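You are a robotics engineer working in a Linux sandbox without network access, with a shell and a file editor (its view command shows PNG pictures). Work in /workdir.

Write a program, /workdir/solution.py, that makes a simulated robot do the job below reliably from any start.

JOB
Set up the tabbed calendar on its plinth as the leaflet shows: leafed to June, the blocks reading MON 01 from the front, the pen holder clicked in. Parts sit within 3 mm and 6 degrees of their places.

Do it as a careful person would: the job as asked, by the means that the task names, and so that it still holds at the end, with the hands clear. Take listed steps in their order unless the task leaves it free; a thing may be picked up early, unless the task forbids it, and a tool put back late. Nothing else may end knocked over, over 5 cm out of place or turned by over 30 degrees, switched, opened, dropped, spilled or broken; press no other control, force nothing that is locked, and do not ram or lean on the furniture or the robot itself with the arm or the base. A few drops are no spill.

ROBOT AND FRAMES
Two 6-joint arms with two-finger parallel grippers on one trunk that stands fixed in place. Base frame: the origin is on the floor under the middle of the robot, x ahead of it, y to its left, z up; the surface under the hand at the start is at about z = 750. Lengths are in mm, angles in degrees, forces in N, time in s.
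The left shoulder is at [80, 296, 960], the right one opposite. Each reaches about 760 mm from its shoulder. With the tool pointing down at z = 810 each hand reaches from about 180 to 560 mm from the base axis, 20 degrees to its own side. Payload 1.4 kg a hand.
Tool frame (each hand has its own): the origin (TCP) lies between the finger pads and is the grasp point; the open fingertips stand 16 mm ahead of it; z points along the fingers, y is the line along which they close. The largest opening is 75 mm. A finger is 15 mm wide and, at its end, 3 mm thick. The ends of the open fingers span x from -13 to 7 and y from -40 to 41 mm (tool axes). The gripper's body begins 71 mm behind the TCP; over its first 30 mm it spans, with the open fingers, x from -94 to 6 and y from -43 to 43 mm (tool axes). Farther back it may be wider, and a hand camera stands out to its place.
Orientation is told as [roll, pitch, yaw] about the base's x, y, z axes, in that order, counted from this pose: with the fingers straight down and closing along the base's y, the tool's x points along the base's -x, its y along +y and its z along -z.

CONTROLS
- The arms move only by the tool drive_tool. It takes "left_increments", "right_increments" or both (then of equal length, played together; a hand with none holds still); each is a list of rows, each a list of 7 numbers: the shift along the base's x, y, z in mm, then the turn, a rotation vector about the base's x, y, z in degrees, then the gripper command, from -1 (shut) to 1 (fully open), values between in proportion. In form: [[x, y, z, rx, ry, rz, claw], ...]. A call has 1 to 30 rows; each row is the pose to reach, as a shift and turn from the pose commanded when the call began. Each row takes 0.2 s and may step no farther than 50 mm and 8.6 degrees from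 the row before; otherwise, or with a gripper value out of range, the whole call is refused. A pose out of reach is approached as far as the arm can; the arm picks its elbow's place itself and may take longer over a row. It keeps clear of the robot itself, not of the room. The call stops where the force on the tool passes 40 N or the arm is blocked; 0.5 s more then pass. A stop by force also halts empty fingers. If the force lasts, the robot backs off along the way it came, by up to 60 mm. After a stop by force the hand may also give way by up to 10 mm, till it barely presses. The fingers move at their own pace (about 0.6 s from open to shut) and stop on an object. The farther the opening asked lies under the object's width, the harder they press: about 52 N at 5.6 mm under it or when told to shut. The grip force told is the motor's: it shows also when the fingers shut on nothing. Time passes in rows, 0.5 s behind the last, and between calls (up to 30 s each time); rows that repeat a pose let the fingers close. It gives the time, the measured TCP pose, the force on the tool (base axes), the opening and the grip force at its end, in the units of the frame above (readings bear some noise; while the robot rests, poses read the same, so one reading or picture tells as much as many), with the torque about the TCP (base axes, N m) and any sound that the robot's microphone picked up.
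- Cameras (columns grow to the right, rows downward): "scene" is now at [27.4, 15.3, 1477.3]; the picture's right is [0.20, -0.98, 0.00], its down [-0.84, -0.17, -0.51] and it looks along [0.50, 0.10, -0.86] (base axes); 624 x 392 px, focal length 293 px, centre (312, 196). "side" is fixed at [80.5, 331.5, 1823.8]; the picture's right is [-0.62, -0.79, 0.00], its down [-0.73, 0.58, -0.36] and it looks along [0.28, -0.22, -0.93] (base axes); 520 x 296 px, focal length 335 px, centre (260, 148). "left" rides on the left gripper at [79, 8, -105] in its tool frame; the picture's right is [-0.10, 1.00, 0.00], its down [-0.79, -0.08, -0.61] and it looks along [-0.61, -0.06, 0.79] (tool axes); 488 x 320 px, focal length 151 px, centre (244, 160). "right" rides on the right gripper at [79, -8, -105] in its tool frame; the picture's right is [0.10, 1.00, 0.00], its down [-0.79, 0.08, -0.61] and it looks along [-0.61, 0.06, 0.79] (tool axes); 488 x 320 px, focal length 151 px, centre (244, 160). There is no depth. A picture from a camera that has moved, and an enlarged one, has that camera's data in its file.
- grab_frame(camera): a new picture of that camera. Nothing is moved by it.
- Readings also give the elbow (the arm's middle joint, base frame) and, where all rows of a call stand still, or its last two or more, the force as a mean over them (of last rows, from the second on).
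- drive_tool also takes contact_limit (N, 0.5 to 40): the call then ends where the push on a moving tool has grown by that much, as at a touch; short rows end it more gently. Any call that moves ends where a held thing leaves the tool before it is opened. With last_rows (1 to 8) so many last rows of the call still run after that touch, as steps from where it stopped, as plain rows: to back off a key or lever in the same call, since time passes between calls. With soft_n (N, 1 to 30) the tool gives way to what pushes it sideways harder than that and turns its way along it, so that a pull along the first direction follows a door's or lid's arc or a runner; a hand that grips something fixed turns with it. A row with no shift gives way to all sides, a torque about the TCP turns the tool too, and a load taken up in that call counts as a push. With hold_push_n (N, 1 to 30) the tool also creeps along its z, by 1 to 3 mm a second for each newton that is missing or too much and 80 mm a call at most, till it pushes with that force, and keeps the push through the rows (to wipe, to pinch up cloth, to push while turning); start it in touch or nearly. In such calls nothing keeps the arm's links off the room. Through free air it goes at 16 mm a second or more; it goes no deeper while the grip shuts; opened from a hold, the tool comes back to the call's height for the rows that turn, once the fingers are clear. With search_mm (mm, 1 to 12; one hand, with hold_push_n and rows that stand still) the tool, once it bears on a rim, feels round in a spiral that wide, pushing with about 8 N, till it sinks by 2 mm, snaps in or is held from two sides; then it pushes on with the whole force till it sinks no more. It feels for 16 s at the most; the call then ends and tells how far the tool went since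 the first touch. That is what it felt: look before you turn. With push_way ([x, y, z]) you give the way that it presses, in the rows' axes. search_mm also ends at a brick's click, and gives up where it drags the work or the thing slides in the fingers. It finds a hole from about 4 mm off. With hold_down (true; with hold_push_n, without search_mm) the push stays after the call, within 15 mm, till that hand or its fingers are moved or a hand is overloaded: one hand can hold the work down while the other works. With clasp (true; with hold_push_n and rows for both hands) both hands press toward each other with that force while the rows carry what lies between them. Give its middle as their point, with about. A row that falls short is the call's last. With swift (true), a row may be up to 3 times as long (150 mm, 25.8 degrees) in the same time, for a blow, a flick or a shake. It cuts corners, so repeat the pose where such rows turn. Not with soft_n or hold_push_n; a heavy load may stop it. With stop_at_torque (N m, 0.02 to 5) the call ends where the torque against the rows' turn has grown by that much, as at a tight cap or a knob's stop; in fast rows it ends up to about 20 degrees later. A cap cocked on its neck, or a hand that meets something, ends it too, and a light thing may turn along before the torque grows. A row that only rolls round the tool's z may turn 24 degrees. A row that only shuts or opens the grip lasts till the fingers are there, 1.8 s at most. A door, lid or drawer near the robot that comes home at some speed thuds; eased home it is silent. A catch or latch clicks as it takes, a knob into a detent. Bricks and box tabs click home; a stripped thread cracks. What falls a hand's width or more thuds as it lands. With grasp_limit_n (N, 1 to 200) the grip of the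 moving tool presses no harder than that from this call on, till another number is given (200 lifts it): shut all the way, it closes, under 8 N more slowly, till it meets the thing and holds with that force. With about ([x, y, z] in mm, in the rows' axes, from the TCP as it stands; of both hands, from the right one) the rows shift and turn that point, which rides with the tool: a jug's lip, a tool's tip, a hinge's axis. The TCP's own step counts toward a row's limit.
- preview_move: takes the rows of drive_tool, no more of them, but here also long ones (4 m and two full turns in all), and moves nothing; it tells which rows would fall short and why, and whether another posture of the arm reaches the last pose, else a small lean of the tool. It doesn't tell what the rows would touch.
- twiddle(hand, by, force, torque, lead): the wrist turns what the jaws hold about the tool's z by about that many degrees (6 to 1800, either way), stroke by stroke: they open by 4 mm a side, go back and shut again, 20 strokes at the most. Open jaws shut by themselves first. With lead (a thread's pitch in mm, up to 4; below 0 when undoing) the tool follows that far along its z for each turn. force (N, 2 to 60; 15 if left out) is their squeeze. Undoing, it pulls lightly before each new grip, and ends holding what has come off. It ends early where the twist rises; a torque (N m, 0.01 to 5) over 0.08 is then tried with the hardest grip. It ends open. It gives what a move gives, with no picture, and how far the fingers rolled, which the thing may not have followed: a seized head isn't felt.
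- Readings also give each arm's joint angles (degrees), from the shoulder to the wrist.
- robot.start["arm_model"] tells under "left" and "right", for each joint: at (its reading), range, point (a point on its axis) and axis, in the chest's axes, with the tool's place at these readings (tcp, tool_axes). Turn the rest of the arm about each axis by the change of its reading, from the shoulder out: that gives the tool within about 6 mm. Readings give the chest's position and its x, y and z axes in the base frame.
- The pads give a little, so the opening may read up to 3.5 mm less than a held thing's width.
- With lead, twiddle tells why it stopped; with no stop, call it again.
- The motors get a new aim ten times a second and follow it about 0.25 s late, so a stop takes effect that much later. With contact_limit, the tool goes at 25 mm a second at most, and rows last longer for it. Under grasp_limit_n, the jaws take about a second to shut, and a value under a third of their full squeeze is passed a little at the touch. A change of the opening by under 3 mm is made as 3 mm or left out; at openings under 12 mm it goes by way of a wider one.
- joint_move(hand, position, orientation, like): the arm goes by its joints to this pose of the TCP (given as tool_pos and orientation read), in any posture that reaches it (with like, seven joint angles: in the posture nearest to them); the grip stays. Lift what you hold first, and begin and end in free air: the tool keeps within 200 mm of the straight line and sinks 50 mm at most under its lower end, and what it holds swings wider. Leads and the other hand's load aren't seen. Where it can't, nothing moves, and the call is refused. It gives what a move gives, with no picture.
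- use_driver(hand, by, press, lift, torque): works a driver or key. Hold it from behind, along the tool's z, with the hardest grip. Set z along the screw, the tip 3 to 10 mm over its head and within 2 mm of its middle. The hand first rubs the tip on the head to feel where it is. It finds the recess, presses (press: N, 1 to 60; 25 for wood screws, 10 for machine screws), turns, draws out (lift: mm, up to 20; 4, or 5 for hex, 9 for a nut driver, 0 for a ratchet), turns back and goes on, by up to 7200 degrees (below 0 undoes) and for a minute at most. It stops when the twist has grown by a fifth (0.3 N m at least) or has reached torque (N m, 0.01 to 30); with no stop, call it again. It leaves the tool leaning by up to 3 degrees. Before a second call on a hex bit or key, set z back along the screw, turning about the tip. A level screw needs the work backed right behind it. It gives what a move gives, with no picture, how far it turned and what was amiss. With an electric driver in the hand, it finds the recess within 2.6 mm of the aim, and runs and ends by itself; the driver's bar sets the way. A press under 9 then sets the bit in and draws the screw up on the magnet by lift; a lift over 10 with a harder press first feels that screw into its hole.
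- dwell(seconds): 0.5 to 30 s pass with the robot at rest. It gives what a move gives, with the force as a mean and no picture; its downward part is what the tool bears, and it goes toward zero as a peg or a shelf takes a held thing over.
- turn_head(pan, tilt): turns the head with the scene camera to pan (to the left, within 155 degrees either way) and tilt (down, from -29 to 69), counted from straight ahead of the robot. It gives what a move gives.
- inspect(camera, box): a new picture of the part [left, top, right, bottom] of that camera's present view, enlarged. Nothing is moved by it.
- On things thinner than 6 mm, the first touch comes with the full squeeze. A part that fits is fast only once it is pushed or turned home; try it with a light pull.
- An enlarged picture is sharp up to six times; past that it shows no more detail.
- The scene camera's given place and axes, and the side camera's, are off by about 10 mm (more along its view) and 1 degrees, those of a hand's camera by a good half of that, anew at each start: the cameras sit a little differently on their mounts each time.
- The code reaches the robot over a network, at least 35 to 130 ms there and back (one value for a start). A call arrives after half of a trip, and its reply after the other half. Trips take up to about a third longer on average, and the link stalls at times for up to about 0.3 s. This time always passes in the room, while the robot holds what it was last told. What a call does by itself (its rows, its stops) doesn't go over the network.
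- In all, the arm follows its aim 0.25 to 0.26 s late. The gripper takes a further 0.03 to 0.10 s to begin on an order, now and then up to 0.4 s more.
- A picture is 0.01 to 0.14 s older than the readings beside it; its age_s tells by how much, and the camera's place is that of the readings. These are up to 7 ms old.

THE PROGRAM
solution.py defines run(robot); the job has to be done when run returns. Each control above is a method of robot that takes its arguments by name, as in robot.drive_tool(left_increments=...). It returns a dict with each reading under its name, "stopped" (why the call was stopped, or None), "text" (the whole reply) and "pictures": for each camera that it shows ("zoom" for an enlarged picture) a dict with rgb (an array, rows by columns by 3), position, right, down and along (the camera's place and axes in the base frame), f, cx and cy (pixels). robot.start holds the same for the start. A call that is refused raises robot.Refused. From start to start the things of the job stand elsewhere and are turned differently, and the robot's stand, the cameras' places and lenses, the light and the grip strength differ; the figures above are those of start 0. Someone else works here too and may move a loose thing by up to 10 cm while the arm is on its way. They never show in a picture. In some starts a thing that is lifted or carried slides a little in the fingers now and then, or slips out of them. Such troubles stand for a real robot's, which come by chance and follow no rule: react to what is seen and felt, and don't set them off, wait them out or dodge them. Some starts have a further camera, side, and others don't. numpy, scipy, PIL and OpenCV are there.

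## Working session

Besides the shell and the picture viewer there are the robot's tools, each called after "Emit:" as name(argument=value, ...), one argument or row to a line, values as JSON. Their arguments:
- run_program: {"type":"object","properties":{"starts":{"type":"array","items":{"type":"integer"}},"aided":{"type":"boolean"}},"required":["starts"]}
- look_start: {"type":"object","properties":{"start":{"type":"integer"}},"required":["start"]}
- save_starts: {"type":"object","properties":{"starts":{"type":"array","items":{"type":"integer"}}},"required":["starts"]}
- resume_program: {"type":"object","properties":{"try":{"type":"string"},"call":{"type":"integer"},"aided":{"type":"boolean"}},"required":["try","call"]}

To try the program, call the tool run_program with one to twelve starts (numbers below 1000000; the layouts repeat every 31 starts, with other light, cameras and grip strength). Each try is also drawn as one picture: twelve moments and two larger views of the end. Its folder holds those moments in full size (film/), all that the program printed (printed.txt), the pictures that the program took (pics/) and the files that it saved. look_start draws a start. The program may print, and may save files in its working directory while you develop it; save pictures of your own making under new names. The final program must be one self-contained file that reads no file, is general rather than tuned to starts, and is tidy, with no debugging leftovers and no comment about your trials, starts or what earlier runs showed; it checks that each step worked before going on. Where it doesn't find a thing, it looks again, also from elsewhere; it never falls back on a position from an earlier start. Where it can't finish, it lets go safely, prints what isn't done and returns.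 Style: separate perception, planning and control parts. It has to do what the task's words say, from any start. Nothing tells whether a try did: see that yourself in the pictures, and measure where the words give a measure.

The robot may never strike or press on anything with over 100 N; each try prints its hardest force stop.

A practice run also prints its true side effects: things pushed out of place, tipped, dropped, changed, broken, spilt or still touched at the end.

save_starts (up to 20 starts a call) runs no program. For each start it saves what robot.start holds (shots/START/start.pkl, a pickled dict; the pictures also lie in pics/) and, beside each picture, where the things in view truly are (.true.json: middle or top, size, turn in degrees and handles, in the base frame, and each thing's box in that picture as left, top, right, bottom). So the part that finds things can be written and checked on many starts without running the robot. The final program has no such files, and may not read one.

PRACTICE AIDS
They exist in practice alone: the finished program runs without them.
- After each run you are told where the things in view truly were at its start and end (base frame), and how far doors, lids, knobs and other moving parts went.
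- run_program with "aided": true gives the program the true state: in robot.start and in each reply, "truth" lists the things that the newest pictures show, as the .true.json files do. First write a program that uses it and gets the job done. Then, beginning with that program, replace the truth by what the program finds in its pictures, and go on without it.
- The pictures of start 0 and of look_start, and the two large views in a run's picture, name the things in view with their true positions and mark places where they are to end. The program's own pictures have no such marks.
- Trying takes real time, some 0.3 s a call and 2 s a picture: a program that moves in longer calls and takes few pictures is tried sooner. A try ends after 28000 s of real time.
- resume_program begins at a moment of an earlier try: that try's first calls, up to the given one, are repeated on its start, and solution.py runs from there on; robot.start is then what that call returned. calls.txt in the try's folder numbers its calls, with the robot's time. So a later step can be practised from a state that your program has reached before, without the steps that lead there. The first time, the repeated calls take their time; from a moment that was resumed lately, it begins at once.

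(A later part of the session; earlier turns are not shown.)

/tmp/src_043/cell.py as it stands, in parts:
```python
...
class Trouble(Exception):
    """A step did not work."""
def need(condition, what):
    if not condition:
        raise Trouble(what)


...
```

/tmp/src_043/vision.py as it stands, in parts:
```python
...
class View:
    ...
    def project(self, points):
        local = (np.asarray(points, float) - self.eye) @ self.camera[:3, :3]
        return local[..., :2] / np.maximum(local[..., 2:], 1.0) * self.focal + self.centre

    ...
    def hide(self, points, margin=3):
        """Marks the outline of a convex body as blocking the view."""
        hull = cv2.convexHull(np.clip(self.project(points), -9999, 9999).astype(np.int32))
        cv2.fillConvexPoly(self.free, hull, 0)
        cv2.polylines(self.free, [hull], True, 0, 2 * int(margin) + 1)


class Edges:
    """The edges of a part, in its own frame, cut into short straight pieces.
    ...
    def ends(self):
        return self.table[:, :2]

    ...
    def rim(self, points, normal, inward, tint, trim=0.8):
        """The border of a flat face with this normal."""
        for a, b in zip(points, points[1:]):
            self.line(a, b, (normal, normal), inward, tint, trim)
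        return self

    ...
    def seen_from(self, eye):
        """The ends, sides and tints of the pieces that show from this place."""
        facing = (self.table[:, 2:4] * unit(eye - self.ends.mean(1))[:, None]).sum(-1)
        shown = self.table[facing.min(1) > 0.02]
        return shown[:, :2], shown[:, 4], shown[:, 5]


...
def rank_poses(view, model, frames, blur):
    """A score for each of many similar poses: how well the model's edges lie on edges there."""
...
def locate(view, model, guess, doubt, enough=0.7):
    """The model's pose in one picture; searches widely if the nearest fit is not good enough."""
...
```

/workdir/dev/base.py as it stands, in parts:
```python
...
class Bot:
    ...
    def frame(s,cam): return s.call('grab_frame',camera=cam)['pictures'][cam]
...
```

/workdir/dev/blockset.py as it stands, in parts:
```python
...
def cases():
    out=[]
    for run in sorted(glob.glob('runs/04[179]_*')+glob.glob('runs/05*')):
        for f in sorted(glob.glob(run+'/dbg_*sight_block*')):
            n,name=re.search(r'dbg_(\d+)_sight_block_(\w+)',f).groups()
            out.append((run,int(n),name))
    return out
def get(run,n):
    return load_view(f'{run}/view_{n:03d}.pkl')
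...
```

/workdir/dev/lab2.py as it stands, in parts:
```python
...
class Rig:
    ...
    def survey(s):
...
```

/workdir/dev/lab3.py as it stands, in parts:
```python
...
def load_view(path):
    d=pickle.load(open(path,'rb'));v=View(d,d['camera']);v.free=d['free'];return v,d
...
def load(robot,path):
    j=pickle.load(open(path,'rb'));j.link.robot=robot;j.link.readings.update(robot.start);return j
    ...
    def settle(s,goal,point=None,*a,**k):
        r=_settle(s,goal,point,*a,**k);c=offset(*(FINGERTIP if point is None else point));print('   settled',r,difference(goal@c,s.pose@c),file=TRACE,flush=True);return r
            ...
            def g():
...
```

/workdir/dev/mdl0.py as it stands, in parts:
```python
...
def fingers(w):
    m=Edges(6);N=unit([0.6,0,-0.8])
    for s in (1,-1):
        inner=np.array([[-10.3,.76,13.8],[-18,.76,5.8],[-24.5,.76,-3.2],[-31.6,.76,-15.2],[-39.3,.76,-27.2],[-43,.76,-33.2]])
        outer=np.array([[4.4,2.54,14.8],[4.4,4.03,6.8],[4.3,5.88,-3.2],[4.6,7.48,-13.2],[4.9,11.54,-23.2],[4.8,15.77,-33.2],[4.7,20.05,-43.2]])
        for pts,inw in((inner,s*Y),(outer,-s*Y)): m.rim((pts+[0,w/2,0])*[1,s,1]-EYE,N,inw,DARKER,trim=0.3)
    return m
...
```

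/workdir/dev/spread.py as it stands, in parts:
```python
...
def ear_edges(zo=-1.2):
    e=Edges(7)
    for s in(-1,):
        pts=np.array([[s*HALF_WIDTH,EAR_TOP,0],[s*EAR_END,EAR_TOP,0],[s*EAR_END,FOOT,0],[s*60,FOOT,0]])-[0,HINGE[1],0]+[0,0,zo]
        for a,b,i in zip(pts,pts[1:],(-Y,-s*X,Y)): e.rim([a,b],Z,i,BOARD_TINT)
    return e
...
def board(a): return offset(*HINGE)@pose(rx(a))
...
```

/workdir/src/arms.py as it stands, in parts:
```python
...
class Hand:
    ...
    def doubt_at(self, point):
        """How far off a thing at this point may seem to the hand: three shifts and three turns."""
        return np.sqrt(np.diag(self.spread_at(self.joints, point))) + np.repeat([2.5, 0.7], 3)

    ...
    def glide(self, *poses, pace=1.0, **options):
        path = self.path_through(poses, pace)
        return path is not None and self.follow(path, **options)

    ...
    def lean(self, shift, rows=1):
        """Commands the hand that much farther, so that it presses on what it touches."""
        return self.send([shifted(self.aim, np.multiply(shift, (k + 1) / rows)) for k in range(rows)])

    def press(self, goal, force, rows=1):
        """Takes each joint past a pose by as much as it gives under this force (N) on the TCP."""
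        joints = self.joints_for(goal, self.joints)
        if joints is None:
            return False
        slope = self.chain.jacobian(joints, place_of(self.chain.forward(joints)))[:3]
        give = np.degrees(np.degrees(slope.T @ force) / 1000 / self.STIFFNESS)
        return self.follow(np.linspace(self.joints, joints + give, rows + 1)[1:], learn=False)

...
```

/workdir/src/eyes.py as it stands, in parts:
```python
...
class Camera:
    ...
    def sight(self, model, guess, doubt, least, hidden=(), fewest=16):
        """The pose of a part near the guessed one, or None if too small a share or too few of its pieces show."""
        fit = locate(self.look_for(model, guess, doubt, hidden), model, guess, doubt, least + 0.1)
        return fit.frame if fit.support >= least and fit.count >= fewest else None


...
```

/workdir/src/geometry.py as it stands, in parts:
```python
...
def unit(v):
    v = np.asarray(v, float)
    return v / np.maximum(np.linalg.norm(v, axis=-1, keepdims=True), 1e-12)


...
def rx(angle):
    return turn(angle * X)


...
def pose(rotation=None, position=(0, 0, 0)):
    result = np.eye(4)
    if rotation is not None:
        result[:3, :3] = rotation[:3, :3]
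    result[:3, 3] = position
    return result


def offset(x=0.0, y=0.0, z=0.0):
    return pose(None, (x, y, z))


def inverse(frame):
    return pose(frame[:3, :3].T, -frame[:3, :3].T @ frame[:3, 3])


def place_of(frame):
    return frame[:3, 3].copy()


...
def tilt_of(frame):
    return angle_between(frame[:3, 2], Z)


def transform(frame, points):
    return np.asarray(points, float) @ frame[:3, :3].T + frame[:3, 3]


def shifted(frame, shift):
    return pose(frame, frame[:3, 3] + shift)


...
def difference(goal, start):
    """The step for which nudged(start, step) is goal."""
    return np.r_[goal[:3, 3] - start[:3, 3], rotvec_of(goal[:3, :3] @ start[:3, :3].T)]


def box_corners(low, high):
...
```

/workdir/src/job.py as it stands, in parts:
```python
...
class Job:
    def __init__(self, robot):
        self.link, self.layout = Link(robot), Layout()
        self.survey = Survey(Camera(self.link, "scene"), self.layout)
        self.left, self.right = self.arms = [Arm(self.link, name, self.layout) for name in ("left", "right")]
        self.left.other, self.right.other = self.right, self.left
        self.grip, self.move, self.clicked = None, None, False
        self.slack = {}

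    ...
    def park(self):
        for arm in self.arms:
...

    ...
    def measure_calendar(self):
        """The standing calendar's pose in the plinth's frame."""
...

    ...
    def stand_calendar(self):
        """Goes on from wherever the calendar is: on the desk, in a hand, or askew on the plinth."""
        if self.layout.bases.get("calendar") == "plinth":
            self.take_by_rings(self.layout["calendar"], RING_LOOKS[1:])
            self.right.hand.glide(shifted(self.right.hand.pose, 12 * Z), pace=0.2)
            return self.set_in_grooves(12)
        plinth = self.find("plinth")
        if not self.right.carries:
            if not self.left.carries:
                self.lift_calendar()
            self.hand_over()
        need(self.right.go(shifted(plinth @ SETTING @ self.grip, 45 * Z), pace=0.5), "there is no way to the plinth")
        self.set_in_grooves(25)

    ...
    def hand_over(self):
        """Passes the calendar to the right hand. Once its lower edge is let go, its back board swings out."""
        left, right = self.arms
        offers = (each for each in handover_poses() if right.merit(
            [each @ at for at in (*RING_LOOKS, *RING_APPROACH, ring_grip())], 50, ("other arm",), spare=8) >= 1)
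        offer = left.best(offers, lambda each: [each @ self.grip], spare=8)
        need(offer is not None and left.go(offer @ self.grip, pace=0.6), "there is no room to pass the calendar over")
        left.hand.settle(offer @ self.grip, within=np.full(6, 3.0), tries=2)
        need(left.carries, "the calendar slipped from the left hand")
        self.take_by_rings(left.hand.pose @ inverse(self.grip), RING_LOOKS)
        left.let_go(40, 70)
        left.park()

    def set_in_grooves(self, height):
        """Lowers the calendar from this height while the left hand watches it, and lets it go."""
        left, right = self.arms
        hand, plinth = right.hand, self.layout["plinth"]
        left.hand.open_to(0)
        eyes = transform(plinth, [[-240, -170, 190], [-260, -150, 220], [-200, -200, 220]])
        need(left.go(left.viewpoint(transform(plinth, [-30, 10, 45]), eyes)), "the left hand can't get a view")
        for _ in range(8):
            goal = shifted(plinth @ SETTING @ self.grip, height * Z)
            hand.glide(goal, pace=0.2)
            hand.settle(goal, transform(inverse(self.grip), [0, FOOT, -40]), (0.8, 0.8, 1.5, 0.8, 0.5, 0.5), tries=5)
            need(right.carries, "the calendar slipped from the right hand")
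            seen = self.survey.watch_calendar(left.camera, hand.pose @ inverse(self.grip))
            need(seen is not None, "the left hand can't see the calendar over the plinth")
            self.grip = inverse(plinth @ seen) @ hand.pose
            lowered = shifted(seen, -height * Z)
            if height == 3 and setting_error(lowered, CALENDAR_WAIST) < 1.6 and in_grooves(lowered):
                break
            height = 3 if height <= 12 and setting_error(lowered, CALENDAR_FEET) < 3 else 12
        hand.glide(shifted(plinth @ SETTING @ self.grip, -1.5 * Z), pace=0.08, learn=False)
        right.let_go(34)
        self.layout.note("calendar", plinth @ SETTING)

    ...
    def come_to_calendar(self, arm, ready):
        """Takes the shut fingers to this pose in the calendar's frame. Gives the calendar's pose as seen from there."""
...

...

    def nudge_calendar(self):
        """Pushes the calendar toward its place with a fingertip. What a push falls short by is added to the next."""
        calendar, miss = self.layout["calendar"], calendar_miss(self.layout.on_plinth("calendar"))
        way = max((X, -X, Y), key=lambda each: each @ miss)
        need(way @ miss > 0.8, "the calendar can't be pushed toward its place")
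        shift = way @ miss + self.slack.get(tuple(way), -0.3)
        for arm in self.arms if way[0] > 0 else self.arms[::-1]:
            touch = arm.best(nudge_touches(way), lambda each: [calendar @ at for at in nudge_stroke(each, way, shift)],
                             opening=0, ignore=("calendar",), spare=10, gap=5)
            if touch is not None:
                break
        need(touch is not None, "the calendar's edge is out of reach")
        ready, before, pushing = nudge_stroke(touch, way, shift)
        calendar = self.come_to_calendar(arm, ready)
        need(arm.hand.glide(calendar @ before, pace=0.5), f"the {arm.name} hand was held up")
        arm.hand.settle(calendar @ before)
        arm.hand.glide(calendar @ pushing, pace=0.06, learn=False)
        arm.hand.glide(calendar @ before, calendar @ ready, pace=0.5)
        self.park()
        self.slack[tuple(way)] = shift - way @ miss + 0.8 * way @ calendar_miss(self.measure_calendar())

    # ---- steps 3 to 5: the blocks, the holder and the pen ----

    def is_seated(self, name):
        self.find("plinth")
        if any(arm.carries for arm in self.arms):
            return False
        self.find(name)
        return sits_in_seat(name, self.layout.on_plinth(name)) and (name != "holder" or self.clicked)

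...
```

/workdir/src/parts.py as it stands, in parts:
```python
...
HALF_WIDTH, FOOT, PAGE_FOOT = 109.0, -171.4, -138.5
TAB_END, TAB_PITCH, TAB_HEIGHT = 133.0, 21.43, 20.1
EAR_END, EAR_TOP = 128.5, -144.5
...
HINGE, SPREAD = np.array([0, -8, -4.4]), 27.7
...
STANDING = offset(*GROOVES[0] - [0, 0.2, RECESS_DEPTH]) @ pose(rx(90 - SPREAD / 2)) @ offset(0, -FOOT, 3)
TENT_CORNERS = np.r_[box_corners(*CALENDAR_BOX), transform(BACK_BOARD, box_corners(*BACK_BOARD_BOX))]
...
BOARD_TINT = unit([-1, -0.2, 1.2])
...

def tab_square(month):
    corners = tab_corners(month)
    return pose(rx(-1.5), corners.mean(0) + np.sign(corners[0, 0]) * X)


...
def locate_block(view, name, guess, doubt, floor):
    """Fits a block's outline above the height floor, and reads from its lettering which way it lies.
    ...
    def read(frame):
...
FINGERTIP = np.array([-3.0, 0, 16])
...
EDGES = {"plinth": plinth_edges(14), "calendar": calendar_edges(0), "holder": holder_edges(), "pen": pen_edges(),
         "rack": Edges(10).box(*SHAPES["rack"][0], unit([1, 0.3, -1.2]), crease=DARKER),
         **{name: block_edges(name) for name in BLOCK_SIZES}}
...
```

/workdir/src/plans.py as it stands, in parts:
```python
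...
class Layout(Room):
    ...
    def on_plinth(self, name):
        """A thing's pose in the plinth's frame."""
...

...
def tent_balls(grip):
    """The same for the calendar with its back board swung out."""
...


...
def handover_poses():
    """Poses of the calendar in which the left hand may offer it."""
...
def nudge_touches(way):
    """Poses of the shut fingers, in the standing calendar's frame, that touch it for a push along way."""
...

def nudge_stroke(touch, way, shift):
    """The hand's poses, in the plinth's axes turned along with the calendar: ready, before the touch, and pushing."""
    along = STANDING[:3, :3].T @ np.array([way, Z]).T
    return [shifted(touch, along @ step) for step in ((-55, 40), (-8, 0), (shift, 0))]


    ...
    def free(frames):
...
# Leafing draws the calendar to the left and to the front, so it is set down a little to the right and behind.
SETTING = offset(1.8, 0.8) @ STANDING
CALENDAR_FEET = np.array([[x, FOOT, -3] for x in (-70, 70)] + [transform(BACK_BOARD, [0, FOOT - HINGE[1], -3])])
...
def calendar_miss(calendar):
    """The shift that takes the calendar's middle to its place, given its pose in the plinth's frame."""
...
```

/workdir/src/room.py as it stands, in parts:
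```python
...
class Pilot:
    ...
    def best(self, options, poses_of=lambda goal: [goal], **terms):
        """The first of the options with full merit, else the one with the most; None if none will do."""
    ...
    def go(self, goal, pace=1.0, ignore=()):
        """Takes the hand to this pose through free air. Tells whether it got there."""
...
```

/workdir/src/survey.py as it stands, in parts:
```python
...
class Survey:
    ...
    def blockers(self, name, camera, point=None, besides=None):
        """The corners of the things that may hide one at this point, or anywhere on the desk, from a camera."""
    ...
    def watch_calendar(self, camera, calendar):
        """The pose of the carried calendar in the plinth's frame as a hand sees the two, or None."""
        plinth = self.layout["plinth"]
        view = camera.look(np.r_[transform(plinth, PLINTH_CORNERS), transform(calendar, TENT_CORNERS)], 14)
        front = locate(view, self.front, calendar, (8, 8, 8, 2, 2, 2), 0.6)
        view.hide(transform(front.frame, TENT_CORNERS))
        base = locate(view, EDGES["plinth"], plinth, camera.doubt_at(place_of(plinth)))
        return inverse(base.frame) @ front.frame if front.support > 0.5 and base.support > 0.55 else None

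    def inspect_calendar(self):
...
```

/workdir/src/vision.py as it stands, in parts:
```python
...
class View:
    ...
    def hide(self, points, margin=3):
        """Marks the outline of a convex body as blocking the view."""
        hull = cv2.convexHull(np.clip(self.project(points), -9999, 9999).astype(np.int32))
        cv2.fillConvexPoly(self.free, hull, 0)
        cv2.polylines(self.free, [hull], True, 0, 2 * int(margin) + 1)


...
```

View /tmp/a.png

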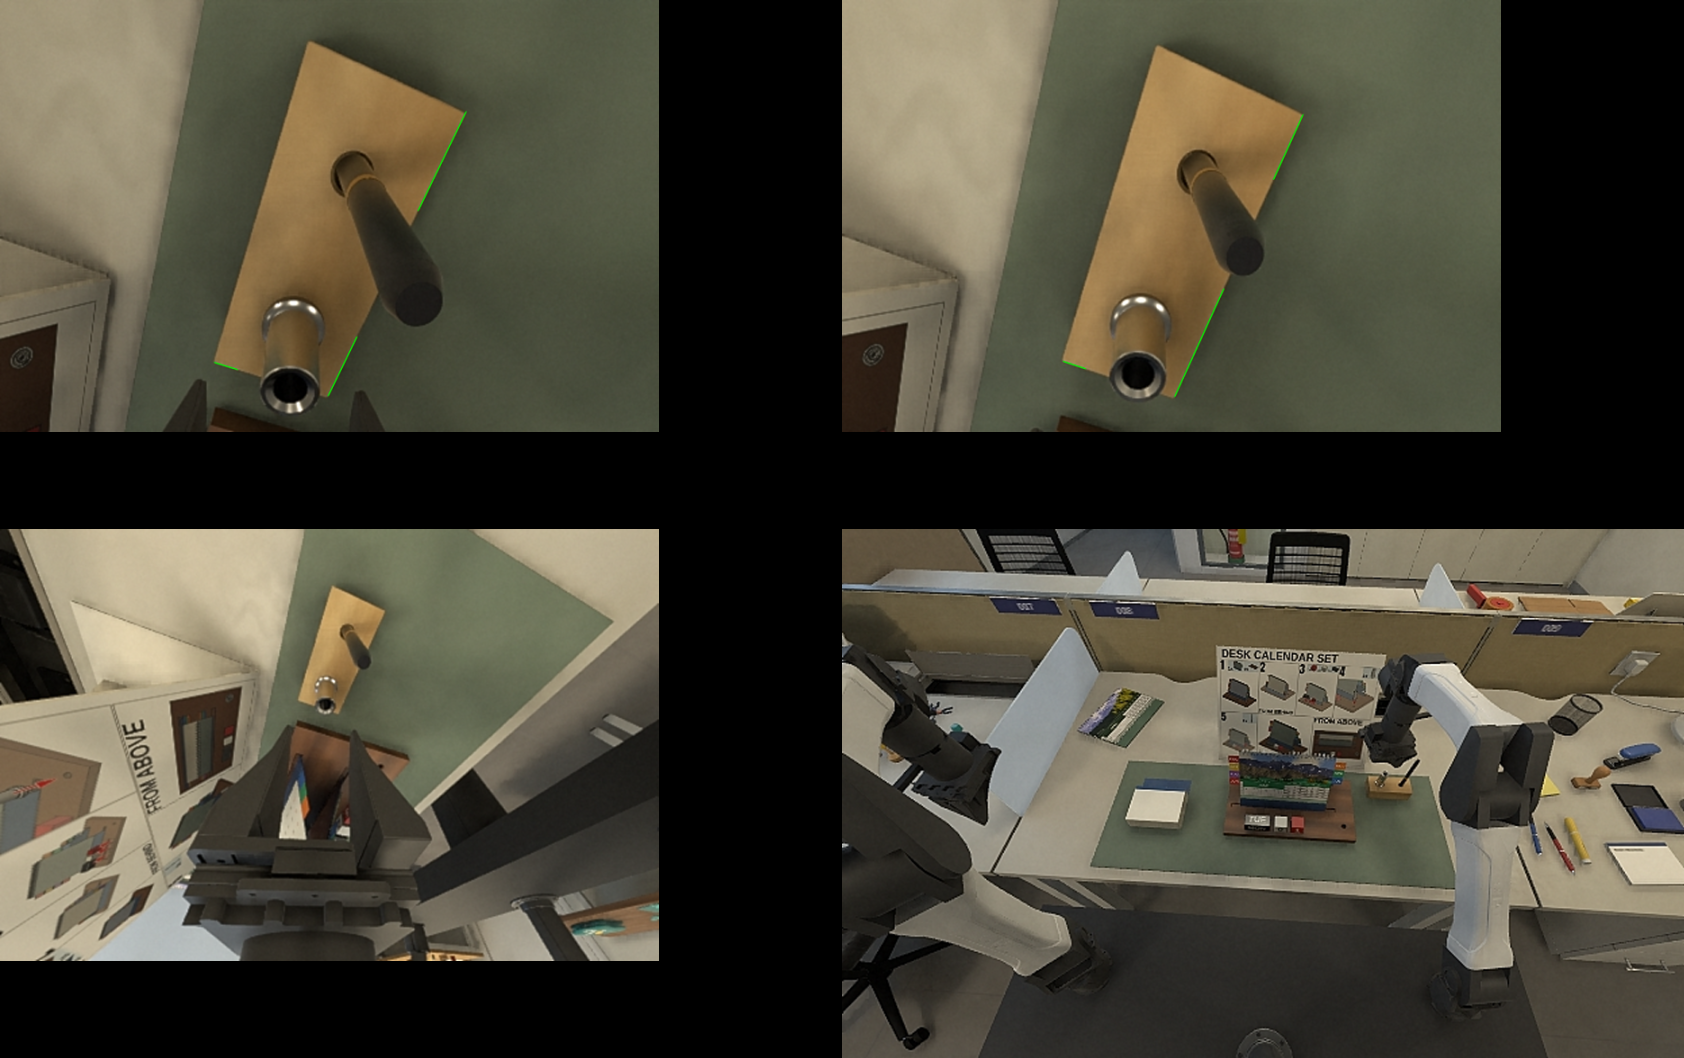

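```bash
cd /workdir && python3 - <<'E'
import re
def sub(f,a,b):
    s=open(f).read();assert s.count(a)==1,(f,a,s.count(a));open(f,'w').write(s.replace(a,b))
sub('src/vision.py','''        """Marks the outline of a convex body as blocking the view."""
        hull = cv2.convexHull(np.clip(self.project(points), -9999, 9999).astype(np.int32))
        cv2.fillConvexPoly(self.free, hull, 0)
        cv2.polylines(self.free, [hull], True, 0, 2 * int(margin) + 1)
''','''        """Marks the outline of a convex body, cut off just ahead of the lens, as blocking the view."""
        depths = (points - self.eye) @ self.camera[:3, 2] - 12
        ahead, behind = np.flatnonzero(depths > 0), np.flatnonzero(depths <= 0)
        cuts = [(points[j] * depths[i] - points[i] * depths[j]) / (depths[i] - depths[j]) for i in ahead for j in behind]
        if len(ahead):
            hull = cv2.convexHull(self.project([*points[ahead], *cuts]).astype(np.int32))
            cv2.fillConvexPoly(self.free, hull, 0)
            cv2.polylines(self.free, [hull], True, 0, 2 * int(margin) + 1)
''')
sub('src/parts.py','''def tab_square(month):''','''def ear_edges():
    """The left ear of the back board, in that board's frame."""
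    corners = np.array([[-HALF_WIDTH, EAR_TOP, 0], [-EAR_END, EAR_TOP, 0], [-EAR_END, FOOT, 0], [-60, FOOT, 0]]) - HINGE[1] * Y
    edges = Edges(7)
    for k, inward in enumerate((-Y, X, Y)):
        edges.rim(corners[k:k + 2], Z, inward, BOARD_TINT)
    return edges


def spread_of(view, calendar):
    """How far (degrees) the back board is swung out, as its left ear shows past the front board."""
    for box in (([-HALF_WIDTH, FOOT, -3], [HALF_WIDTH, 0, 0]), ([-TAB_END, PAGE_FOOT, 0], [TAB_END, 0, 4])):
        view.hide(transform(calendar, box_corners(*box)), 1)
    angles = np.arange(0, SPREAD + 3, 0.25)
    scores = rank_poses(view, ear_edges(), [calendar @ offset(*HINGE) @ pose(rx(angle)) for angle in angles], 0.7)
    return float(angles[scores.argmax()])


def tab_square(month):''')
sub('src/survey.py','''        """The pose of the carried calendar in the plinth's frame as a hand sees the two, or None."""''',
'''        """The pose of the carried calendar in the plinth's frame as a hand sees the two, or None; and its spread."""''')
sub('src/survey.py','''        view.hide(transform(front.frame, TENT_CORNERS))
        base = locate(view, EDGES["plinth"], plinth, camera.doubt_at(place_of(plinth)))
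        return inverse(base.frame) @ front.frame if front.support > 0.5 and base.support > 0.55 else None
''','''        spread = spread_of(view, front.frame)
        view.hide(transform(front.frame, TENT_CORNERS))
        base = locate(view, EDGES["plinth"], plinth, camera.doubt_at(place_of(plinth)))
        return (inverse(base.frame) @ front.frame if front.support > 0.5 and base.support > 0.55 else None), spread
''')
sub('src/job.py','''            self.hand_over()
        need(self.right.go(''','''            self.hand_over()
        self.swing_open()
        need(self.right.go(''')
sub('src/job.py','''        """Passes the calendar to the right hand. Once its lower edge is let go, its back board swings out."""''','''        """Passes the calendar to the right hand."""''')
sub('src/job.py','''    def set_in_grooves(self, height):''','''    def swing_open(self):
        """Holds the calendar face up, so that its back board swings out, and sees how it has turned in the fingers.

        The hinge holds that board only while it is tipped little farther than it will stand.
        """
        arm, hand = self.right, self.right.hand
        if tilt_of(hand.pose @ inverse(self.grip)) > 42:
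            need(arm.go(arm.best(each @ self.grip for each in handover_poses()), pace=0.5), "there is no room to swing the calendar open")
        seen = self.survey.head.sight(self.survey.front, hand.pose @ inverse(self.grip), (6, 6, 4, 5, 5, 3), 0.5)
        if seen is not None:
            self.grip = pose(inverse(seen) @ hand.pose, place_of(self.grip))
            arm.load = tent_balls(self.grip)

    def set_in_grooves(self, height):''')
sub('src/job.py','''            seen = self.survey.watch_calendar(left.camera''','''            seen, spread = self.survey.watch_calendar(left.camera''')
sub('src/job.py','''            self.grip = inverse(plinth @ seen) @ hand.pose
''','''            self.grip = inverse(plinth @ seen) @ hand.pose
            if spread < SPREAD - 0.4:
                hand.glide(shifted(hand.pose, 30 * Z), pace=0.3)
                raise Trouble("the calendar's back board has swung in")
''')
sub('src/plans.py','SETTING = offset(1.8, 0.8) @ STANDING','SETTING = offset(2.6, 0.6) @ STANDING')
# nudging
s=open('src/job.py').read()
a=s.index('    def nudge_calendar');b=s.index('    # ---- steps 3 to 5')
s=s[:a]+'''    def nudge_calendar(self):
        """Pushes the calendar toward its place with a fingertip. A push that falls short tells how far the next has to reach."""
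        calendar, miss = self.layout["calendar"], calendar_miss(self.layout.on_plinth("calendar"))
        way = max((X, -X, Y), key=lambda each: each @ miss)
        need(way @ miss > 0.8, "the calendar can't be pushed toward its place")
        for arm in self.arms if way[0] > 0 else self.arms[::-1]:
            touch = arm.best(nudge_touches(way), lambda each: [calendar @ at for at in nudge_stroke(each, way)],
                             opening=0, ignore=("calendar",), spare=10, gap=5)
            if touch is not None:
                break
        need(touch is not None, "the calendar's edge is out of reach")
        hand, along, push = arm.hand, self.layout["plinth"][:3, :3] @ way, (arm.name, *way)
        calendar = self.come_to_calendar(arm, nudge_stroke(touch, way)[0])
        ready, before, touching = (calendar @ at for at in nudge_stroke(touch, way))
        need(hand.glide(before, pace=0.5), f"the {arm.name} hand was held up")
        hand.settle(before)
        reached = hand.creep(touching, along, self.reaches.get(push, along @ transform(touching, FINGERTIP) + way @ miss + 0.8))
        hand.glide(before, ready, pace=0.5)
        self.park()
        self.reaches[push] = reached + way @ calendar_miss(self.measure_calendar())

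'''+s[b:]
s=s.replace('self.slack = {}','self.reaches = {}')
open('src/job.py','w').write(s)
sub('src/plans.py','''def nudge_stroke(touch, way, shift):
    """The hand's poses, in the plinth's axes turned along with the calendar: ready, before the touch, and pushing."""
    along = STANDING[:3, :3].T @ np.array([way, Z]).T
    return [shifted(touch, along @ step) for step in ((-55, 40), (-8, 0), (shift, 0))]
''','''def nudge_stroke(touch, way):
    """The hand's poses for such a push: ready, before the touch, and touching."""
    along = STANDING[:3, :3].T @ np.array([way, Z]).T
    return [shifted(touch, along @ step) for step in ((-55, 40), (-8, 0), (0, 0))]
''')
sub('src/arms.py','''    def press(self, goal, force, rows=1):''','''    def creep(self, goal, way, reach):
        """Takes the fingertips along way, through this pose and without overshooting, as far as reach. Gives how far they came."""
        def short(frame):
            return reach - way @ transform(frame, FINGERTIP)

        self.glide(shifted(goal, (short(goal) - 2.5) * way), pace=0.1, learn=False)
        for _ in range(8):
            if short(self.pose) < 0.3 or not self.lean(min(0.7 * short(self.pose), 1.5) * way):
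                break
        return reach - short(self.pose)

    def press(self, goal, force, rows=1):''')
E
cat > /tmp/q.py <<'E'
from lab3 import *
import warnings;warnings.simplefilter('ignore')
for run,st,ns in(('051_start18',341,(118,119)),('051_start17',275,(97,98))):
    j=pickle.load(open(f'runs/{run}/state_{st}.pkl','rb'))
    for n in ns:
        v,d=load_view(f'runs/{run}/view_{n:03d}.pkl');old=v.free.mean();v.free[:]=1
        t=time.time()
        for c in j.survey.blockers('rack',j.right.camera): v.hide(c)
        t=time.time()-t
        f=locate(v,EDGES['rack'],d['guess'],d['doubt'],.6);print(n,old,v.free.mean(),f.support,f.count,difference(f.frame,d['guess']),t)
E
./py /tmp/q.py; grep -n "tilt_of\|def pose" -A3 src/geometry.py | head -30; cat src/room.py | sed -n 60,186p
```

```text
118 0.8814677254098361 0.8991290983606557 1.0 7 [-2.6 -1.5 -0.1  0.  -0.   0.1] 0.0013790130615234375
119 0.926594518442623 0.9279585040983607 1.0 8 [-3.2 -0.5  0.5  0.1 -0.1  0.3] 0.0009772777557373047
97 0.8889728483606557 0.9079853995901639 1.0 13 [-2.7  0.8 -1.4 -0.1 -0.   0.3] 0.000957489013671875
98 0.9261846823770492 0.9298988217213114 1.0 13 [-2.9 -0.6 -0.5 -0.1 -0.   0.1] 0.0008516311645507812
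66:def pose(rotation=None, position=(0, 0, 0)):
67-    result = np.eye(4)
68-    if rotation is not None:
69-        result[:3, :3] = rotation[:3, :3]
--
90:def tilt_of(frame):
91-    return angle_between(frame[:3, 2], Z)
92-
93-
                gaps[name] = min(gaps.get(name, np.inf), (apart - balls[:, 3]).min())
        return gaps


TRUNK = Room()
TRUNK.put("robot", np.eye(4), ([-200, -433, 791], [188, 433, 855]), ([-100, -50, 0], [50, 50, 1600]),
          ([7, 247, 850], [113, 353, 1003]), ([7, -353, 850], [113, -247, 1003]))


class Pilot:
    """Plans one arm's moves so that it, and what it holds, keep clear of the room and the other arm."""

    def __init__(self, hand, camera, room):
        self.hand, self.camera, self.room = hand, camera, room
        self.other = None
        self.load = np.zeros((0, 4))
        self.chance = np.random.default_rng(0)

    def tool_balls(self, opening):
        eye = place_of(self.camera.mount)
        finger = FINGER_BALLS + [0, opening / 2, 0, 0]
        return np.r_[self.load, finger, finger * [1, -1, 1, 1], PALM_BALLS,
                     rod_balls([-15, 0, -125], eye, 9, 8), [[*eye, 19]] * 3]

    def arm_balls(self, joints):
        """The tool's pose, and balls that cover the arm down to its wrist."""
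        tool, points, axes = self.hand.chain.links(joints + self.hand.offsets[:6])
        elbow, wrist, heel = points[2], points[3], transform(tool, [-44, 0, -166])
        outward = unit(points[4] - heel)
        balls = np.r_[rod_balls(points[1], elbow, 45, 5), rod_balls(elbow, wrist, 44, 7),
                      rod_balls(wrist, wrist + 70 * outward, 36, 3), rod_balls(heel, heel + 72 * outward, 34, 4)]
        shift = self.hand.offsets[6:]
        return shifted(tool, shift), balls + [*shift, 0]

    def gaps(self, joints, opening=None, ignore=()):
        tool, arm = self.arm_balls(joints)
        fingers = self.tool_balls(self.hand.opening if opening is None else opening)
        balls = np.r_[moved_balls(tool, fingers), arm[5:]]
        gaps = self.room.gaps(balls, ignore)
        gaps.update(TRUNK.gaps(moved_balls(self.hand.chain.forward(joints) @ inverse(tool), balls)))
        gaps["upper arm"] = gap_between(arm[:5], balls[:len(fingers)]) - 8
        if "other arm" not in ignore:
            gaps["other arm"] = gap_between(self.other.balls(), balls[::-3]) - 10
        return gaps

    def balls(self):
        """A rough cover of the whole arm as it stands."""
        tool, arm = self.arm_balls(self.hand.joints)
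        return np.r_[arm, moved_balls(tool, self.tool_balls(self.hand.opening)[::-4])]

    def clearance(self, joints, opening=None, ignore=()):
        return min(self.gaps(joints, opening, ignore).values())

    def merit(self, poses, opening=None, ignore=(), spare=12.0, gap=15.0):
        """How well the arm can take these poses: 1 with all the joint range and room asked for, under 0 if not."""
        joints, worst = None, 1.0
        for goal in poses:
            joints = self.hand.joints_for(goal, joints)
            if joints is None:
                return -9.0
            worst = min(worst, (self.hand.chain.room(joints) - 3) / spare,
                        (self.clearance(joints, opening, ignore) - 2) / gap)
            if worst < 0:
                break
        return worst

    def best(self, options, poses_of=lambda goal: [goal], **terms):
        """The first of the options with full merit, else the one with the most; None if none will do."""
        chosen, most = None, 0.0
        for option in options:
            merit = self.merit(poses_of(option), **terms)
            if merit > most:
                chosen, most = option, merit
            if most >= 1:
                break
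        return chosen

    def viewpoint(self, target, eyes):
        """A free pose with the camera at one of these places, and the target just clear of the fingers."""
        options = []
        for eye in eyes:
            cameras = [pose(axes_from(target - eye, 0.01 * X - Z) @ rz(roll) @ rx(-26), eye) for roll in range(0, 360, 15)]
            options += sorted((camera @ inverse(self.camera.mount) for camera in cameras), key=self.hand.room_at)[:-7:-1]
        return self.best(options, spare=15, gap=28)

    def stretch_is_clear(self, start, end, needs, ignore):
        """Whether a straight joint move keeps a gap that grows from what is needed at its ends."""
        count = int(np.abs(end - start).max() / 3) + 2
        for share in sorted(np.linspace(0, 1, count + 1)[1:-1], key=lambda each: abs(each - 0.5)):
            need = min(needs[0] + 2 * share * count, needs[1] + 2 * (1 - share) * count, 22)
            if self.clearance(start + (end - start) * share, ignore=ignore) < need:
                return False
        return True

    def route(self, goal, ignore=()):
        """Joint angles to pass through on a free way to this pose, or None."""
        start = self.hand.joints
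        end = self.hand.joints_for(goal, start)
        if end is None:
            return None
        first, last = (min(self.clearance(joints, ignore=ignore), 22) - 4 for joints in (start, end))
        if self.stretch_is_clear(start, end, (first, last), ignore):
            return [end]
        for stops in self.detours(start, end):
            knots, needs = [start, *stops, end], [first] + [22] * len(stops) + [last]
            if all(self.clearance(stop, ignore=ignore) > 22 for stop in stops) \
                    and all(self.stretch_is_clear(*knots[k:k + 2], needs[k:k + 2], ignore) for k in range(len(stops) + 1)):
                return knots[1:]
        return None

    def detours(self, start, end):
        """Lists of stops between two postures, the shorter ways first."""
        chain = self.hand.chain
        for size in np.linspace(0.2, 1.2, 11):
            for count in (1, 2) * 12:
                stops = []
                for share in [self.chance.uniform(0.1, 1)] if count == 1 else [0.1, self.chance.uniform(0.85, 1)]:
                    joints = start + (end - start) * share
                    tool = chain.forward(joints)
                    away = size * (self.chance.normal([-50, 0, 140], 60) - 60 * tool[:3, 2])
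                    stops.append(chain.within_range(chain.solve(shifted(tool, away), joints)[0], 6))
                yield stops

    def go(self, goal, pace=1.0, ignore=()):
        """Takes the hand to this pose through free air. Tells whether it got there."""
        stops = None if goal is None else self.route(goal, ignore)
        return stops is not None and self.hand.follow(self.hand.path_over(stops, pace))
```

```bash
cd /workdir && cat > /tmp/q.py <<'E'
from lab3 import *
import warnings;warnings.simplefilter('ignore')
for run,st,ns in(('051_start18',341,(118,119)),('051_start17',275,(97,98))):
    for n in ns:
        v,d=load_view(f'runs/{run}/view_{n:03d}.pkl')
        f=locate(v,EDGES['rack'],d['guess'],d['doubt'],.6);print(n,transform(inverse(d['guess']),v.eye),f.support,f.count,difference(f.frame,d['guess']))
E
./py /tmp/q.py; cat dev/blockset.py | head -50; (time ./py dev/blockset.py > /tmp/before.txt 2>&1) 2>&1 | grep real; sed -i 's/facing.min(1) > 0.02/facing.min(1) > 0/' src/vision.py; ./py /tmp/q.py
```

```text
118 [ 54.3  24.1 208. ] 1.0 7 [-2.6 -1.5 -0.1  0.  -0.   0.1]
119 [ 53.   24.4 247.7] 1.0 8 [-3.2 -0.5  0.5  0.1 -0.1  0.3]
97 [ 47.1  25.4 213.1] 1.0 13 [-2.7  0.8 -1.4 -0.1 -0.   0.3]
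98 [ 48.1  25.9 251.4] 1.0 13 [-2.9 -0.6 -0.5 -0.1 -0.   0.1]
# evaluates locate_block variants on saved views
from lab3 import *
import glob,re,sys
def cases():
    out=[]
    for run in sorted(glob.glob('runs/04[179]_*')+glob.glob('runs/05*')):
        for f in sorted(glob.glob(run+'/dbg_*sight_block*')):
            n,name=re.search(r'dbg_(\d+)_sight_block_(\w+)',f).groups()
            out.append((run,int(n),name))
    return out
def get(run,n):
    return load_view(f'{run}/view_{n:03d}.pkl')
def old_locate(view,name,guess,doubt,floor):
    lettering = BLOCK_LETTERING[name]
    frame = locate(view, EDGES[name].above(guess, floor), guess, doubt).frame
    scores = [sum(max(likeness - 0.55, -0.25) * min(facing / 0.3, 1)
                  for _, _, likeness, facing in lettering.matches(view, frame @ each, 1))
              for each in BLOCK_SYMMETRIES[name]]
    best = int(np.argmax(scores)) if max(scores) > scores[0] + 0.1 and max(scores) > 0.1 else 0
    guess, frame = (each @ BLOCK_SYMMETRIES[name][best] for each in (guess, frame))
    sources = [(view, EDGES[name].above(guess, floor)), (view, lettering)]
    return fit_pose(sources, guess, doubt, (1.5, 1), frame), scores[best]
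if __name__=='__main__':
    import pickle
    res={}
    for run,n,name in cases():
        v,d=get(run,n);g=d['guess'];floor=PLINTH_TOP+1.5 if g[2,3]>776 else 0
        fit,r=old_locate(v,name,g,d['doubt'],floor)
        res[run,n]=(name,v.eye[2]>1400,floor>0,fit.support,fit.count,r,fit.frame)
    pickle.dump(res,open('/tmp/old_blocks.pkl','wb'))
    print(len(res))
real	2m47.828s
118 [ 54.3  24.1 208. ] 1.0 44 [-3.2 -0.5 -1.5 -0.4  0.4  0.2]
119 [ 53.   24.4 247.7] 1.0 46 [-3.7  0.  -0.4 -0.5  0.5  0.4]
97 [ 47.1  25.4 213.1] 1.0 38 [-2.8  0.8 -0.8 -0.2  0.5  0.3]
98 [ 48.1  25.9 251.4] 1.0 38 [-3.1 -0.8  0.1 -0.4  0.6  0.2]
```

```bash
cd /workdir && nproc; cat > /tmp/q.py <<'E'
from blockset import *
import warnings;warnings.simplefilter('ignore')
from multiprocessing import Pool
cv2.setNumThreads(1)
new=Edges.seen_from
def old(self,eye):
    facing = (self.table[:, 2:4] * unit(eye - self.ends.mean(1))[:, None]).sum(-1)
    shown = self.table[facing.min(1) > 0.02]
    return shown[:, :2], shown[:, 4], shown[:, 5]
def one(c):
    run,n,name=c;v,d=get(run,n);g=d['guess'];floor=PLINTH_TOP+1.5 if g[2,3]>776 else 0;o=[]
    for f in(old,new):
        Edges.seen_from=f;o.append(locate_block(v,name,g,d['doubt'],floor)[0])
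    return c,o[0].support,o[1].support,difference(o[0].frame,o[1].frame)
with Pool(4) as p: R=p.map(one,[c for c in cases() if '051' in c[0]])
print(len(R),np.mean([r[1] for r in R]),np.mean([r[2] for r in R]))
for r in R:
    if abs(r[1]-r[2])>.1 or np.abs(r[3]).max()>1.5: print(r)
E
OMP_NUM_THREADS=1 ./py /tmp/q.py; grep -n -A40 "is_seated_pen False" runs/051_start14/log.txt | cut -c1-170 | head -48; ./tr 051_start14 425 470 | grep -v settle | cut -c1-150
```

```text
2
157 0.8733766129432482 0.8644459551124583
(('runs/051_start16', 107, 'white'), 0.8648648648648649, 0.8648648648648649, array([-0.4, -0.2,  0.3,  1.7, -2.7,  0.2]))
(('runs/051_start17', 149, 'red'), 1.0, 0.8529411764705882, array([ 0. ,  0.5, -0.1,  2.8,  0. ,  1.1]))
(('runs/051_start18', 12, 'red'), 1.0, 0.8297872340425532, array([ 0.1,  0. , -0. ,  0.1, -0.1,  0.1]))
(('runs/051_start19', 10, 'weekday'), 0.9402985074626866, 0.8611111111111112, array([ 0.2, -0.2,  0. ,  2.1, -0.7,  0.4]))
(('runs/051_start19', 80, 'weekday'), 0.8488439074730226, 0.7560520041278785, array([ 0. ,  0.6, -0. ,  1.7,  0. ,  1. ]))
(('runs/051_start19', 87, 'weekday'), 0.8012461055631441, 0.739185247079964, array([ 0. , -0.2, -0. , -1.6, -0. , -1. ]))
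(('runs/051_start19', 141, 'weekday'), 0.8165018503901054, 0.8037140283425346, array([ 0. ,  0.9, -0. ,  3.1,  0. ,  1.9]))
(('runs/051_start3', 12, 'red'), 0.9629629629629629, 0.8085106382978723, array([-0. , -0.2, -0.1,  1.4, -0.9,  1.3]))
(('runs/051_start6', 124, 'red'), 0.9523809523809523, 0.9117647058823529, array([ 0. ,  0.6, -0.1,  1.8,  0. , -0. ]))
180:## is_seated_pen False [158.3 126.  -18.7   0.9   1.6   2.5] call 424 t 516.0 cube[-0.3  1.4 -0.3] -1/0 cale[ 0.6  2.7 -0.8] -1/76 bloc[-0.4  0.4 -0.3] 0/0 cube[-0.3 
181- [136] sight_base 1.0 37 [-0.5 -2.  -1.3 -0.   0.1 -0.4] sp [0.1 0.1 0.2]
182- [137] sight_rod_pen 0.89 30 [ 1.   1.4 -0.1  1.8 -0.2 -0. ] sp [0.3 0.2 0.6]
183- [138] measure_grip 0.78 21 [-0.5 -0.2 -3.3  0.   1.  -0. ] sp [0.4 0.2 1. ]
184- [139] measure_grip 0.67 18 [-0.1 -0.5  0.2 -0.   0.2  0. ] sp [0.4 0.2 1.1]
185- [140] sight_plinth_past_pen 0.64 100 [ 1.6 -3.3  0.9  0.2  0.1  0. ] sp [0.3 0.1 0.6]
186- [141] sight_plinth_past_pen 0.54 93 [-0.6  0.  -0.1 -0.  -0.  -0. ] sp [0.2 0.1 0.4]
187-## hover pen right true-believed [ 0.2  0.7 -1.3] tilt 1 0 toolz [ 0.   0.5 -0.9] grip [-0.9  0.8 -3.1 -0.  -1.2  0. ] call 445
188- [142] measure_grip 0.81 22 [-0.1  0.2  0.1  0.1  0.1 -0.1] sp [0.4 0.2 1.1]
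189-## TROUBLE seat_pen the desk pen missed its holder call 449 t 548.4 [68.0, 8.8]
190- [145] sight_large_plinth 0.66 46 [-0.   0.  -0.1  0.   0.  -0. ] sp [0.2 0.1 0.2]
191:## is_seated_pen False [158.3 126.  -18.7   0.9   1.6   2.5] call 454 t 553.7 cube[-0.3  1.4 -0.3] -1/0 cale[ 0.6  2.7 -0.8] -1/76 bloc[-0.4  0.4 -0.3] 0/0 cube[-0.3 
192- [146] measure_grip 0.67 18 [-0.1 -0.2  0.5  0.1  0.1 -0. ] sp [0.4 0.2 1.1]
193- [147] sight_plinth_past_pen 0.65 101 [ 0.8 -2.7  0.7 -0.1  0.5 -0.1] sp [0.3 0.1 0.7]
194- [148] sight_plinth_past_pen 0.55 92 [-0.4  0.6 -0.2  0.  -0.2  0.1] sp [0.2 0.1 0.4]
195-## hover pen right true-believed [-0.5  0.2 -0.4] tilt 0 0 toolz [-0.   0.5 -0.9] grip [-1.7  0.4 -2.6  0.2 -1.4 -0. ] call 464
196- [149] measure_grip 0.81 22 [-0.1  0.1  0.   0.1  0.2 -0. ] sp [0.4 0.2 1.1]
197-## TROUBLE seat_pen the desk pen missed its holder call 468 t 570.4 [68.0, 8.8]
198- [152] sight_large_plinth 0.67 46 [ 0.  0. -0.  0.  0. -0.] sp [0.2 0.1 0.3]
199:## is_seated_pen False [158.3 126.  -18.7   0.9   1.6   2.5] call 473 t 575.6 cube[-0.3  1.4 -0.3] -1/0 cale[ 0.6  2.7 -0.8] -1/76 bloc[-0.4  0.4 -0.3] 0/0 cube[-0.3 
200- [153] measure_grip 0.63 17 [-0.  -0.2  0.6 -0.1  0.1  0. ] sp [0.4 0.2 1.1]
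201- [154] sight_plinth_past_pen 0.63 101 [ 1.  -2.7  0.7 -0.1  0.5 -0.1] sp [0.3 0.1 0.6]
202- [155] sight_plinth_past_pen 0.55 95 [ 0.6 -1.1 -0.1  0.1 -0.1  0. ] sp [0.2 0.1 0.4]
203-## hover pen right true-believed [-0.5 -0.6 -0.6] tilt 1 0 toolz [-0.   0.5 -0.9] grip [-2.5  0.5 -2.2  0.2 -1.7  0. ] call 484
204- [156] measure_grip 0.89 24 [-0.1  0.4  0.   0.   0.2 -0. ] sp [0.4 0.2 1.1]
205-## seat_pen None  call 492 t 600.0 
206- [157] sight_large_plinth 0.66 46 [-0. -0. -0.  0.  0. -0.] sp [0.2 0.1 0.2]
207- [158] sight_large_plinth 0.66 46 [ 0.  0. -0.  0.  0.  0.] sp [0.2 0.1 0.2]
208- [159] sight_rod_pen 0.78 25 [ 1.5 -0.2  0.3 -0.2  1.2  0. ] sp [0.6 0.3 0.5]
209-## is_seated_pen True [ 0.2  1.5  0.3 -1.2 -0.3  0. ] call 496 t 603.9 cube[-0.3  1.4 -0.3] -1/0 cale[ 0.6  2.7 -0.8] -1/76 bloc[-0.4  0.4 -0.3] 0/0 cube[-0.3  0.4 -0
210- [160] inspect_calendar 0.9 64 [-0.   0.1 -0.   0.  -0.  -0. ] sp [0.8 0.2 0.8]
211- [161] inspect_calendar 0.66 45 [-0.1 -0.   0.   0.   0.  -0. ] sp [0.2 0.1 0.3]
212-## shows_june True [0.  1.2 0. ] m5 call 497 t 603.9 cube[-0.3  1.4 -0.3] -1/0 cale[ 0.6  2.7 -0.8] -1/76 bloc[-0.4  0.4 -0.3] 0/0 cube[-0.3  0.4 -0.3] -1/0 pen[-0.1 
213- [162] inspect_calendar 0.92 65 [-0. -0.  0. -0.  0. -0.] sp [0.8 0.2 0.8]
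214- [163] inspect_calendar 0.65 45 [ 0.  0. -0. -0.  0. -0.] sp [0.2 0.1 0.3]
215-## calendar_is_centred True [0.1 1.1 0. ] m5 call 498 t 603.9 cube[-0.3  1.4 -0.3] -1/0 cale[ 0.6  2.7 -0.8] -1/76 bloc[-0.4  0.4 -0.3] 0/0 cube[-0.3  0.4 -0.3] -1/0 
216- [164] sight_large_plinth 0.67 47 [ 0. -0. -0.  0.  0.  0.] sp [0.2 0.1 0.2]
217- [165] sight_block_weekday 0.79 33 [ 0.2  0.2 -0.1  1.   0.   0.7] sp [0.4 0.2 0.6]
218-## is_seated_weekday True [-0.9  0.1 -0.2  1.5  0.7  0.7] call 500 t 603.9 cube[-0.3  1.4 -0.3] -1/0 cale[ 0.6  2.7 -0.8] -1/76 bloc[-0.4  0.4 -0.3] 0/0 cube[-0.3  0.
219- [166] sight_large_plinth 0.67 47 [ 0.  0. -0.  0.  0. -0.] sp [0.2 0.1 0.2]
220- [167] sight_block_white 0.94 30 [-0.1  1.2  0.1  0.7 -0.1 -0.4] sp [0.4 0.2 0.6]
221-## is_seated_white True [-0.6  0.3  0.2  0.5  0.4 -0.8] call 502 t 603.9 cube[-0.3  1.4 -0.3] -1/0 cale[ 0.6  2.7 -0.8] -1/76 bloc[-0.4  0.4 -0.3] 0/0 cube[-0.3  0.4 
222- [168] sight_large_plinth 0.67 47 [ 0.  -0.  -0.1  0.   0.   0. ] sp [0.2 0.1 0.2]
223- [169] sight_block_red 0.84 27 [ 0.   0.1  0.1  0.3 -0.1  0.1] sp [0.4 0.2 0.6]
224-## is_seated_red True [-0.  -0.   0.1  1.1  0.7 -0.2] call 504 t 603.9 cube[-0.3  1.4 -0.3] -1/0 cale[ 0.6  2.7 -0.8] -1/76 bloc[-0.4  0.4 -0.3] 0/0 cube[-0.3  0.4 -0
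225- [170] sight_large_plinth 0.67 47 [-0.  0. -0.  0.  0. -0.] sp [0.2 0.1 0.2]
226- [171] sight_large_plinth 0.67 47 [-0.  0. -0.  0.  0.  0.] sp [0.2 0.1 0.2]
227- [172] sight_rod_holder 0.68 33 [ 0.7 -0.2  0.5  0.4 -0.3 -0. ] sp [0.4 0.2 0.5]
425 521.9 r 1 grasp/open_to [261.0, -479.1, 1015.3] [2.2, 2.4, -4.7] w 35.1 0.1 F [2.1, -1.6, 0.4] 
426 525.9 r 14 grasp/go [581.2, -180.7, 921.4] [3.5, -26.8, -19.4] w 35.1 0.0 F [-3.6, -1.9, -0.6] 
429 527.6 r 2 close_in/glide [578.0, -182.3, 888.5] [1.8, -26.6, -18.2] w 35.1 0.1 F [-4.1, -2.4, -1.0] 
430 528.9 r 3 close_in/glide [578.8, -182.0, 850.6] [2.3, -26.6, -19.2] w 34.0 0.2 F [4.3, 1.3, 1.4] 
431 529.9 r 1 grasp/open_to [578.1, -182.0, 848.9] [2.3, -26.5, -19.1] w 8.8 53.9 F [1.7, 1.2, 1.2] 
432 531.7 r 6 lift/glide [575.4, -183.9, 907.5] [1.5, -25.6, -18.9] w 8.8 54.1 F [-1.2, -1.1, -2.1] 
434 534.0 r 8 bring/go [459.0, -23.1, 940.7] [1.9, -29.1, -6.0] w 8.8 53.9 F [1.6, -0.7, -0.3] 
439 537.6 r 2 bring/glide [449.7, -30.7, 922.9] [1.2, -28.2, -5.6] w 8.8 53.5 F [4.3, 3.3, 0.7] 
444 542.5 r 1 bring/glide [448.9, -30.0, 918.0] [1.0, -28.3, -5.7] w 8.8 53.7 F [-3.2, -2.9, -0.9] 
446 546.3 r 12 put_in_holder/glide [459.5, -28.3, 906.2] [1.7, -29.0, -5.9] w 8.8 54.3 F [0.9, 2.1, 6.4] 
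448 547.2 r 1 lift_off/relax [459.6, -28.6, 906.5] [1.7, -29.0, -5.9] w 8.8 54.4 F [-2.5, -2.5, 0.5] 
449 548.4 r 3 lift_off/glide [460.0, -28.9, 938.8] [1.5, -28.8, -5.9] w 8.8 54.1 F [-1.9, -2.1, -2.8] 
452 553.0 r 18 park/go [415.3, -402.3, 1012.7] [5.5, -27.8, -7.7] w 8.8 53.8 F [3.2, 0.6, 1.0] 
453 553.7 r 1 park/go [407.6, -409.9, 1015.0] [5.4, -28.1, -7.9] w 8.8 54.5 F [4.6, -1.7, 2.8] 
455 557.9 r 17 bring/go [457.1, -24.8, 935.5] [1.3, -28.2, -5.8] w 8.8 53.8 F [-4.4, -4.6, -2.0] 
458 559.7 r 2 bring/glide [447.0, -29.1, 919.8] [0.5, -27.4, -5.4] w 8.8 53.8 F [4.7, 3.3, 0.6] 
463 564.6 r 1 bring/glide [449.2, -29.8, 919.5] [0.8, -27.9, -5.7] w 8.8 54.2 F [3.2, 2.4, 0.2] 
465 568.3 r 12 put_in_holder/glide [459.8, -26.8, 906.9] [1.7, -29.1, -5.6] w 8.8 54.3 F [1.9, 2.3, 8.3] 
467 569.2 r 1 lift_off/relax [459.7, -27.1, 907.4] [1.7, -29.0, -5.6] w 8.8 54.3 F [-0.3, 0.1, 1.0] 
468 570.4 r 3 lift_off/glide [459.8, -27.0, 939.6] [1.3, -28.6, -5.4] w 8.8 53.7 F [-0.9, -0.9, -2.4] 
```

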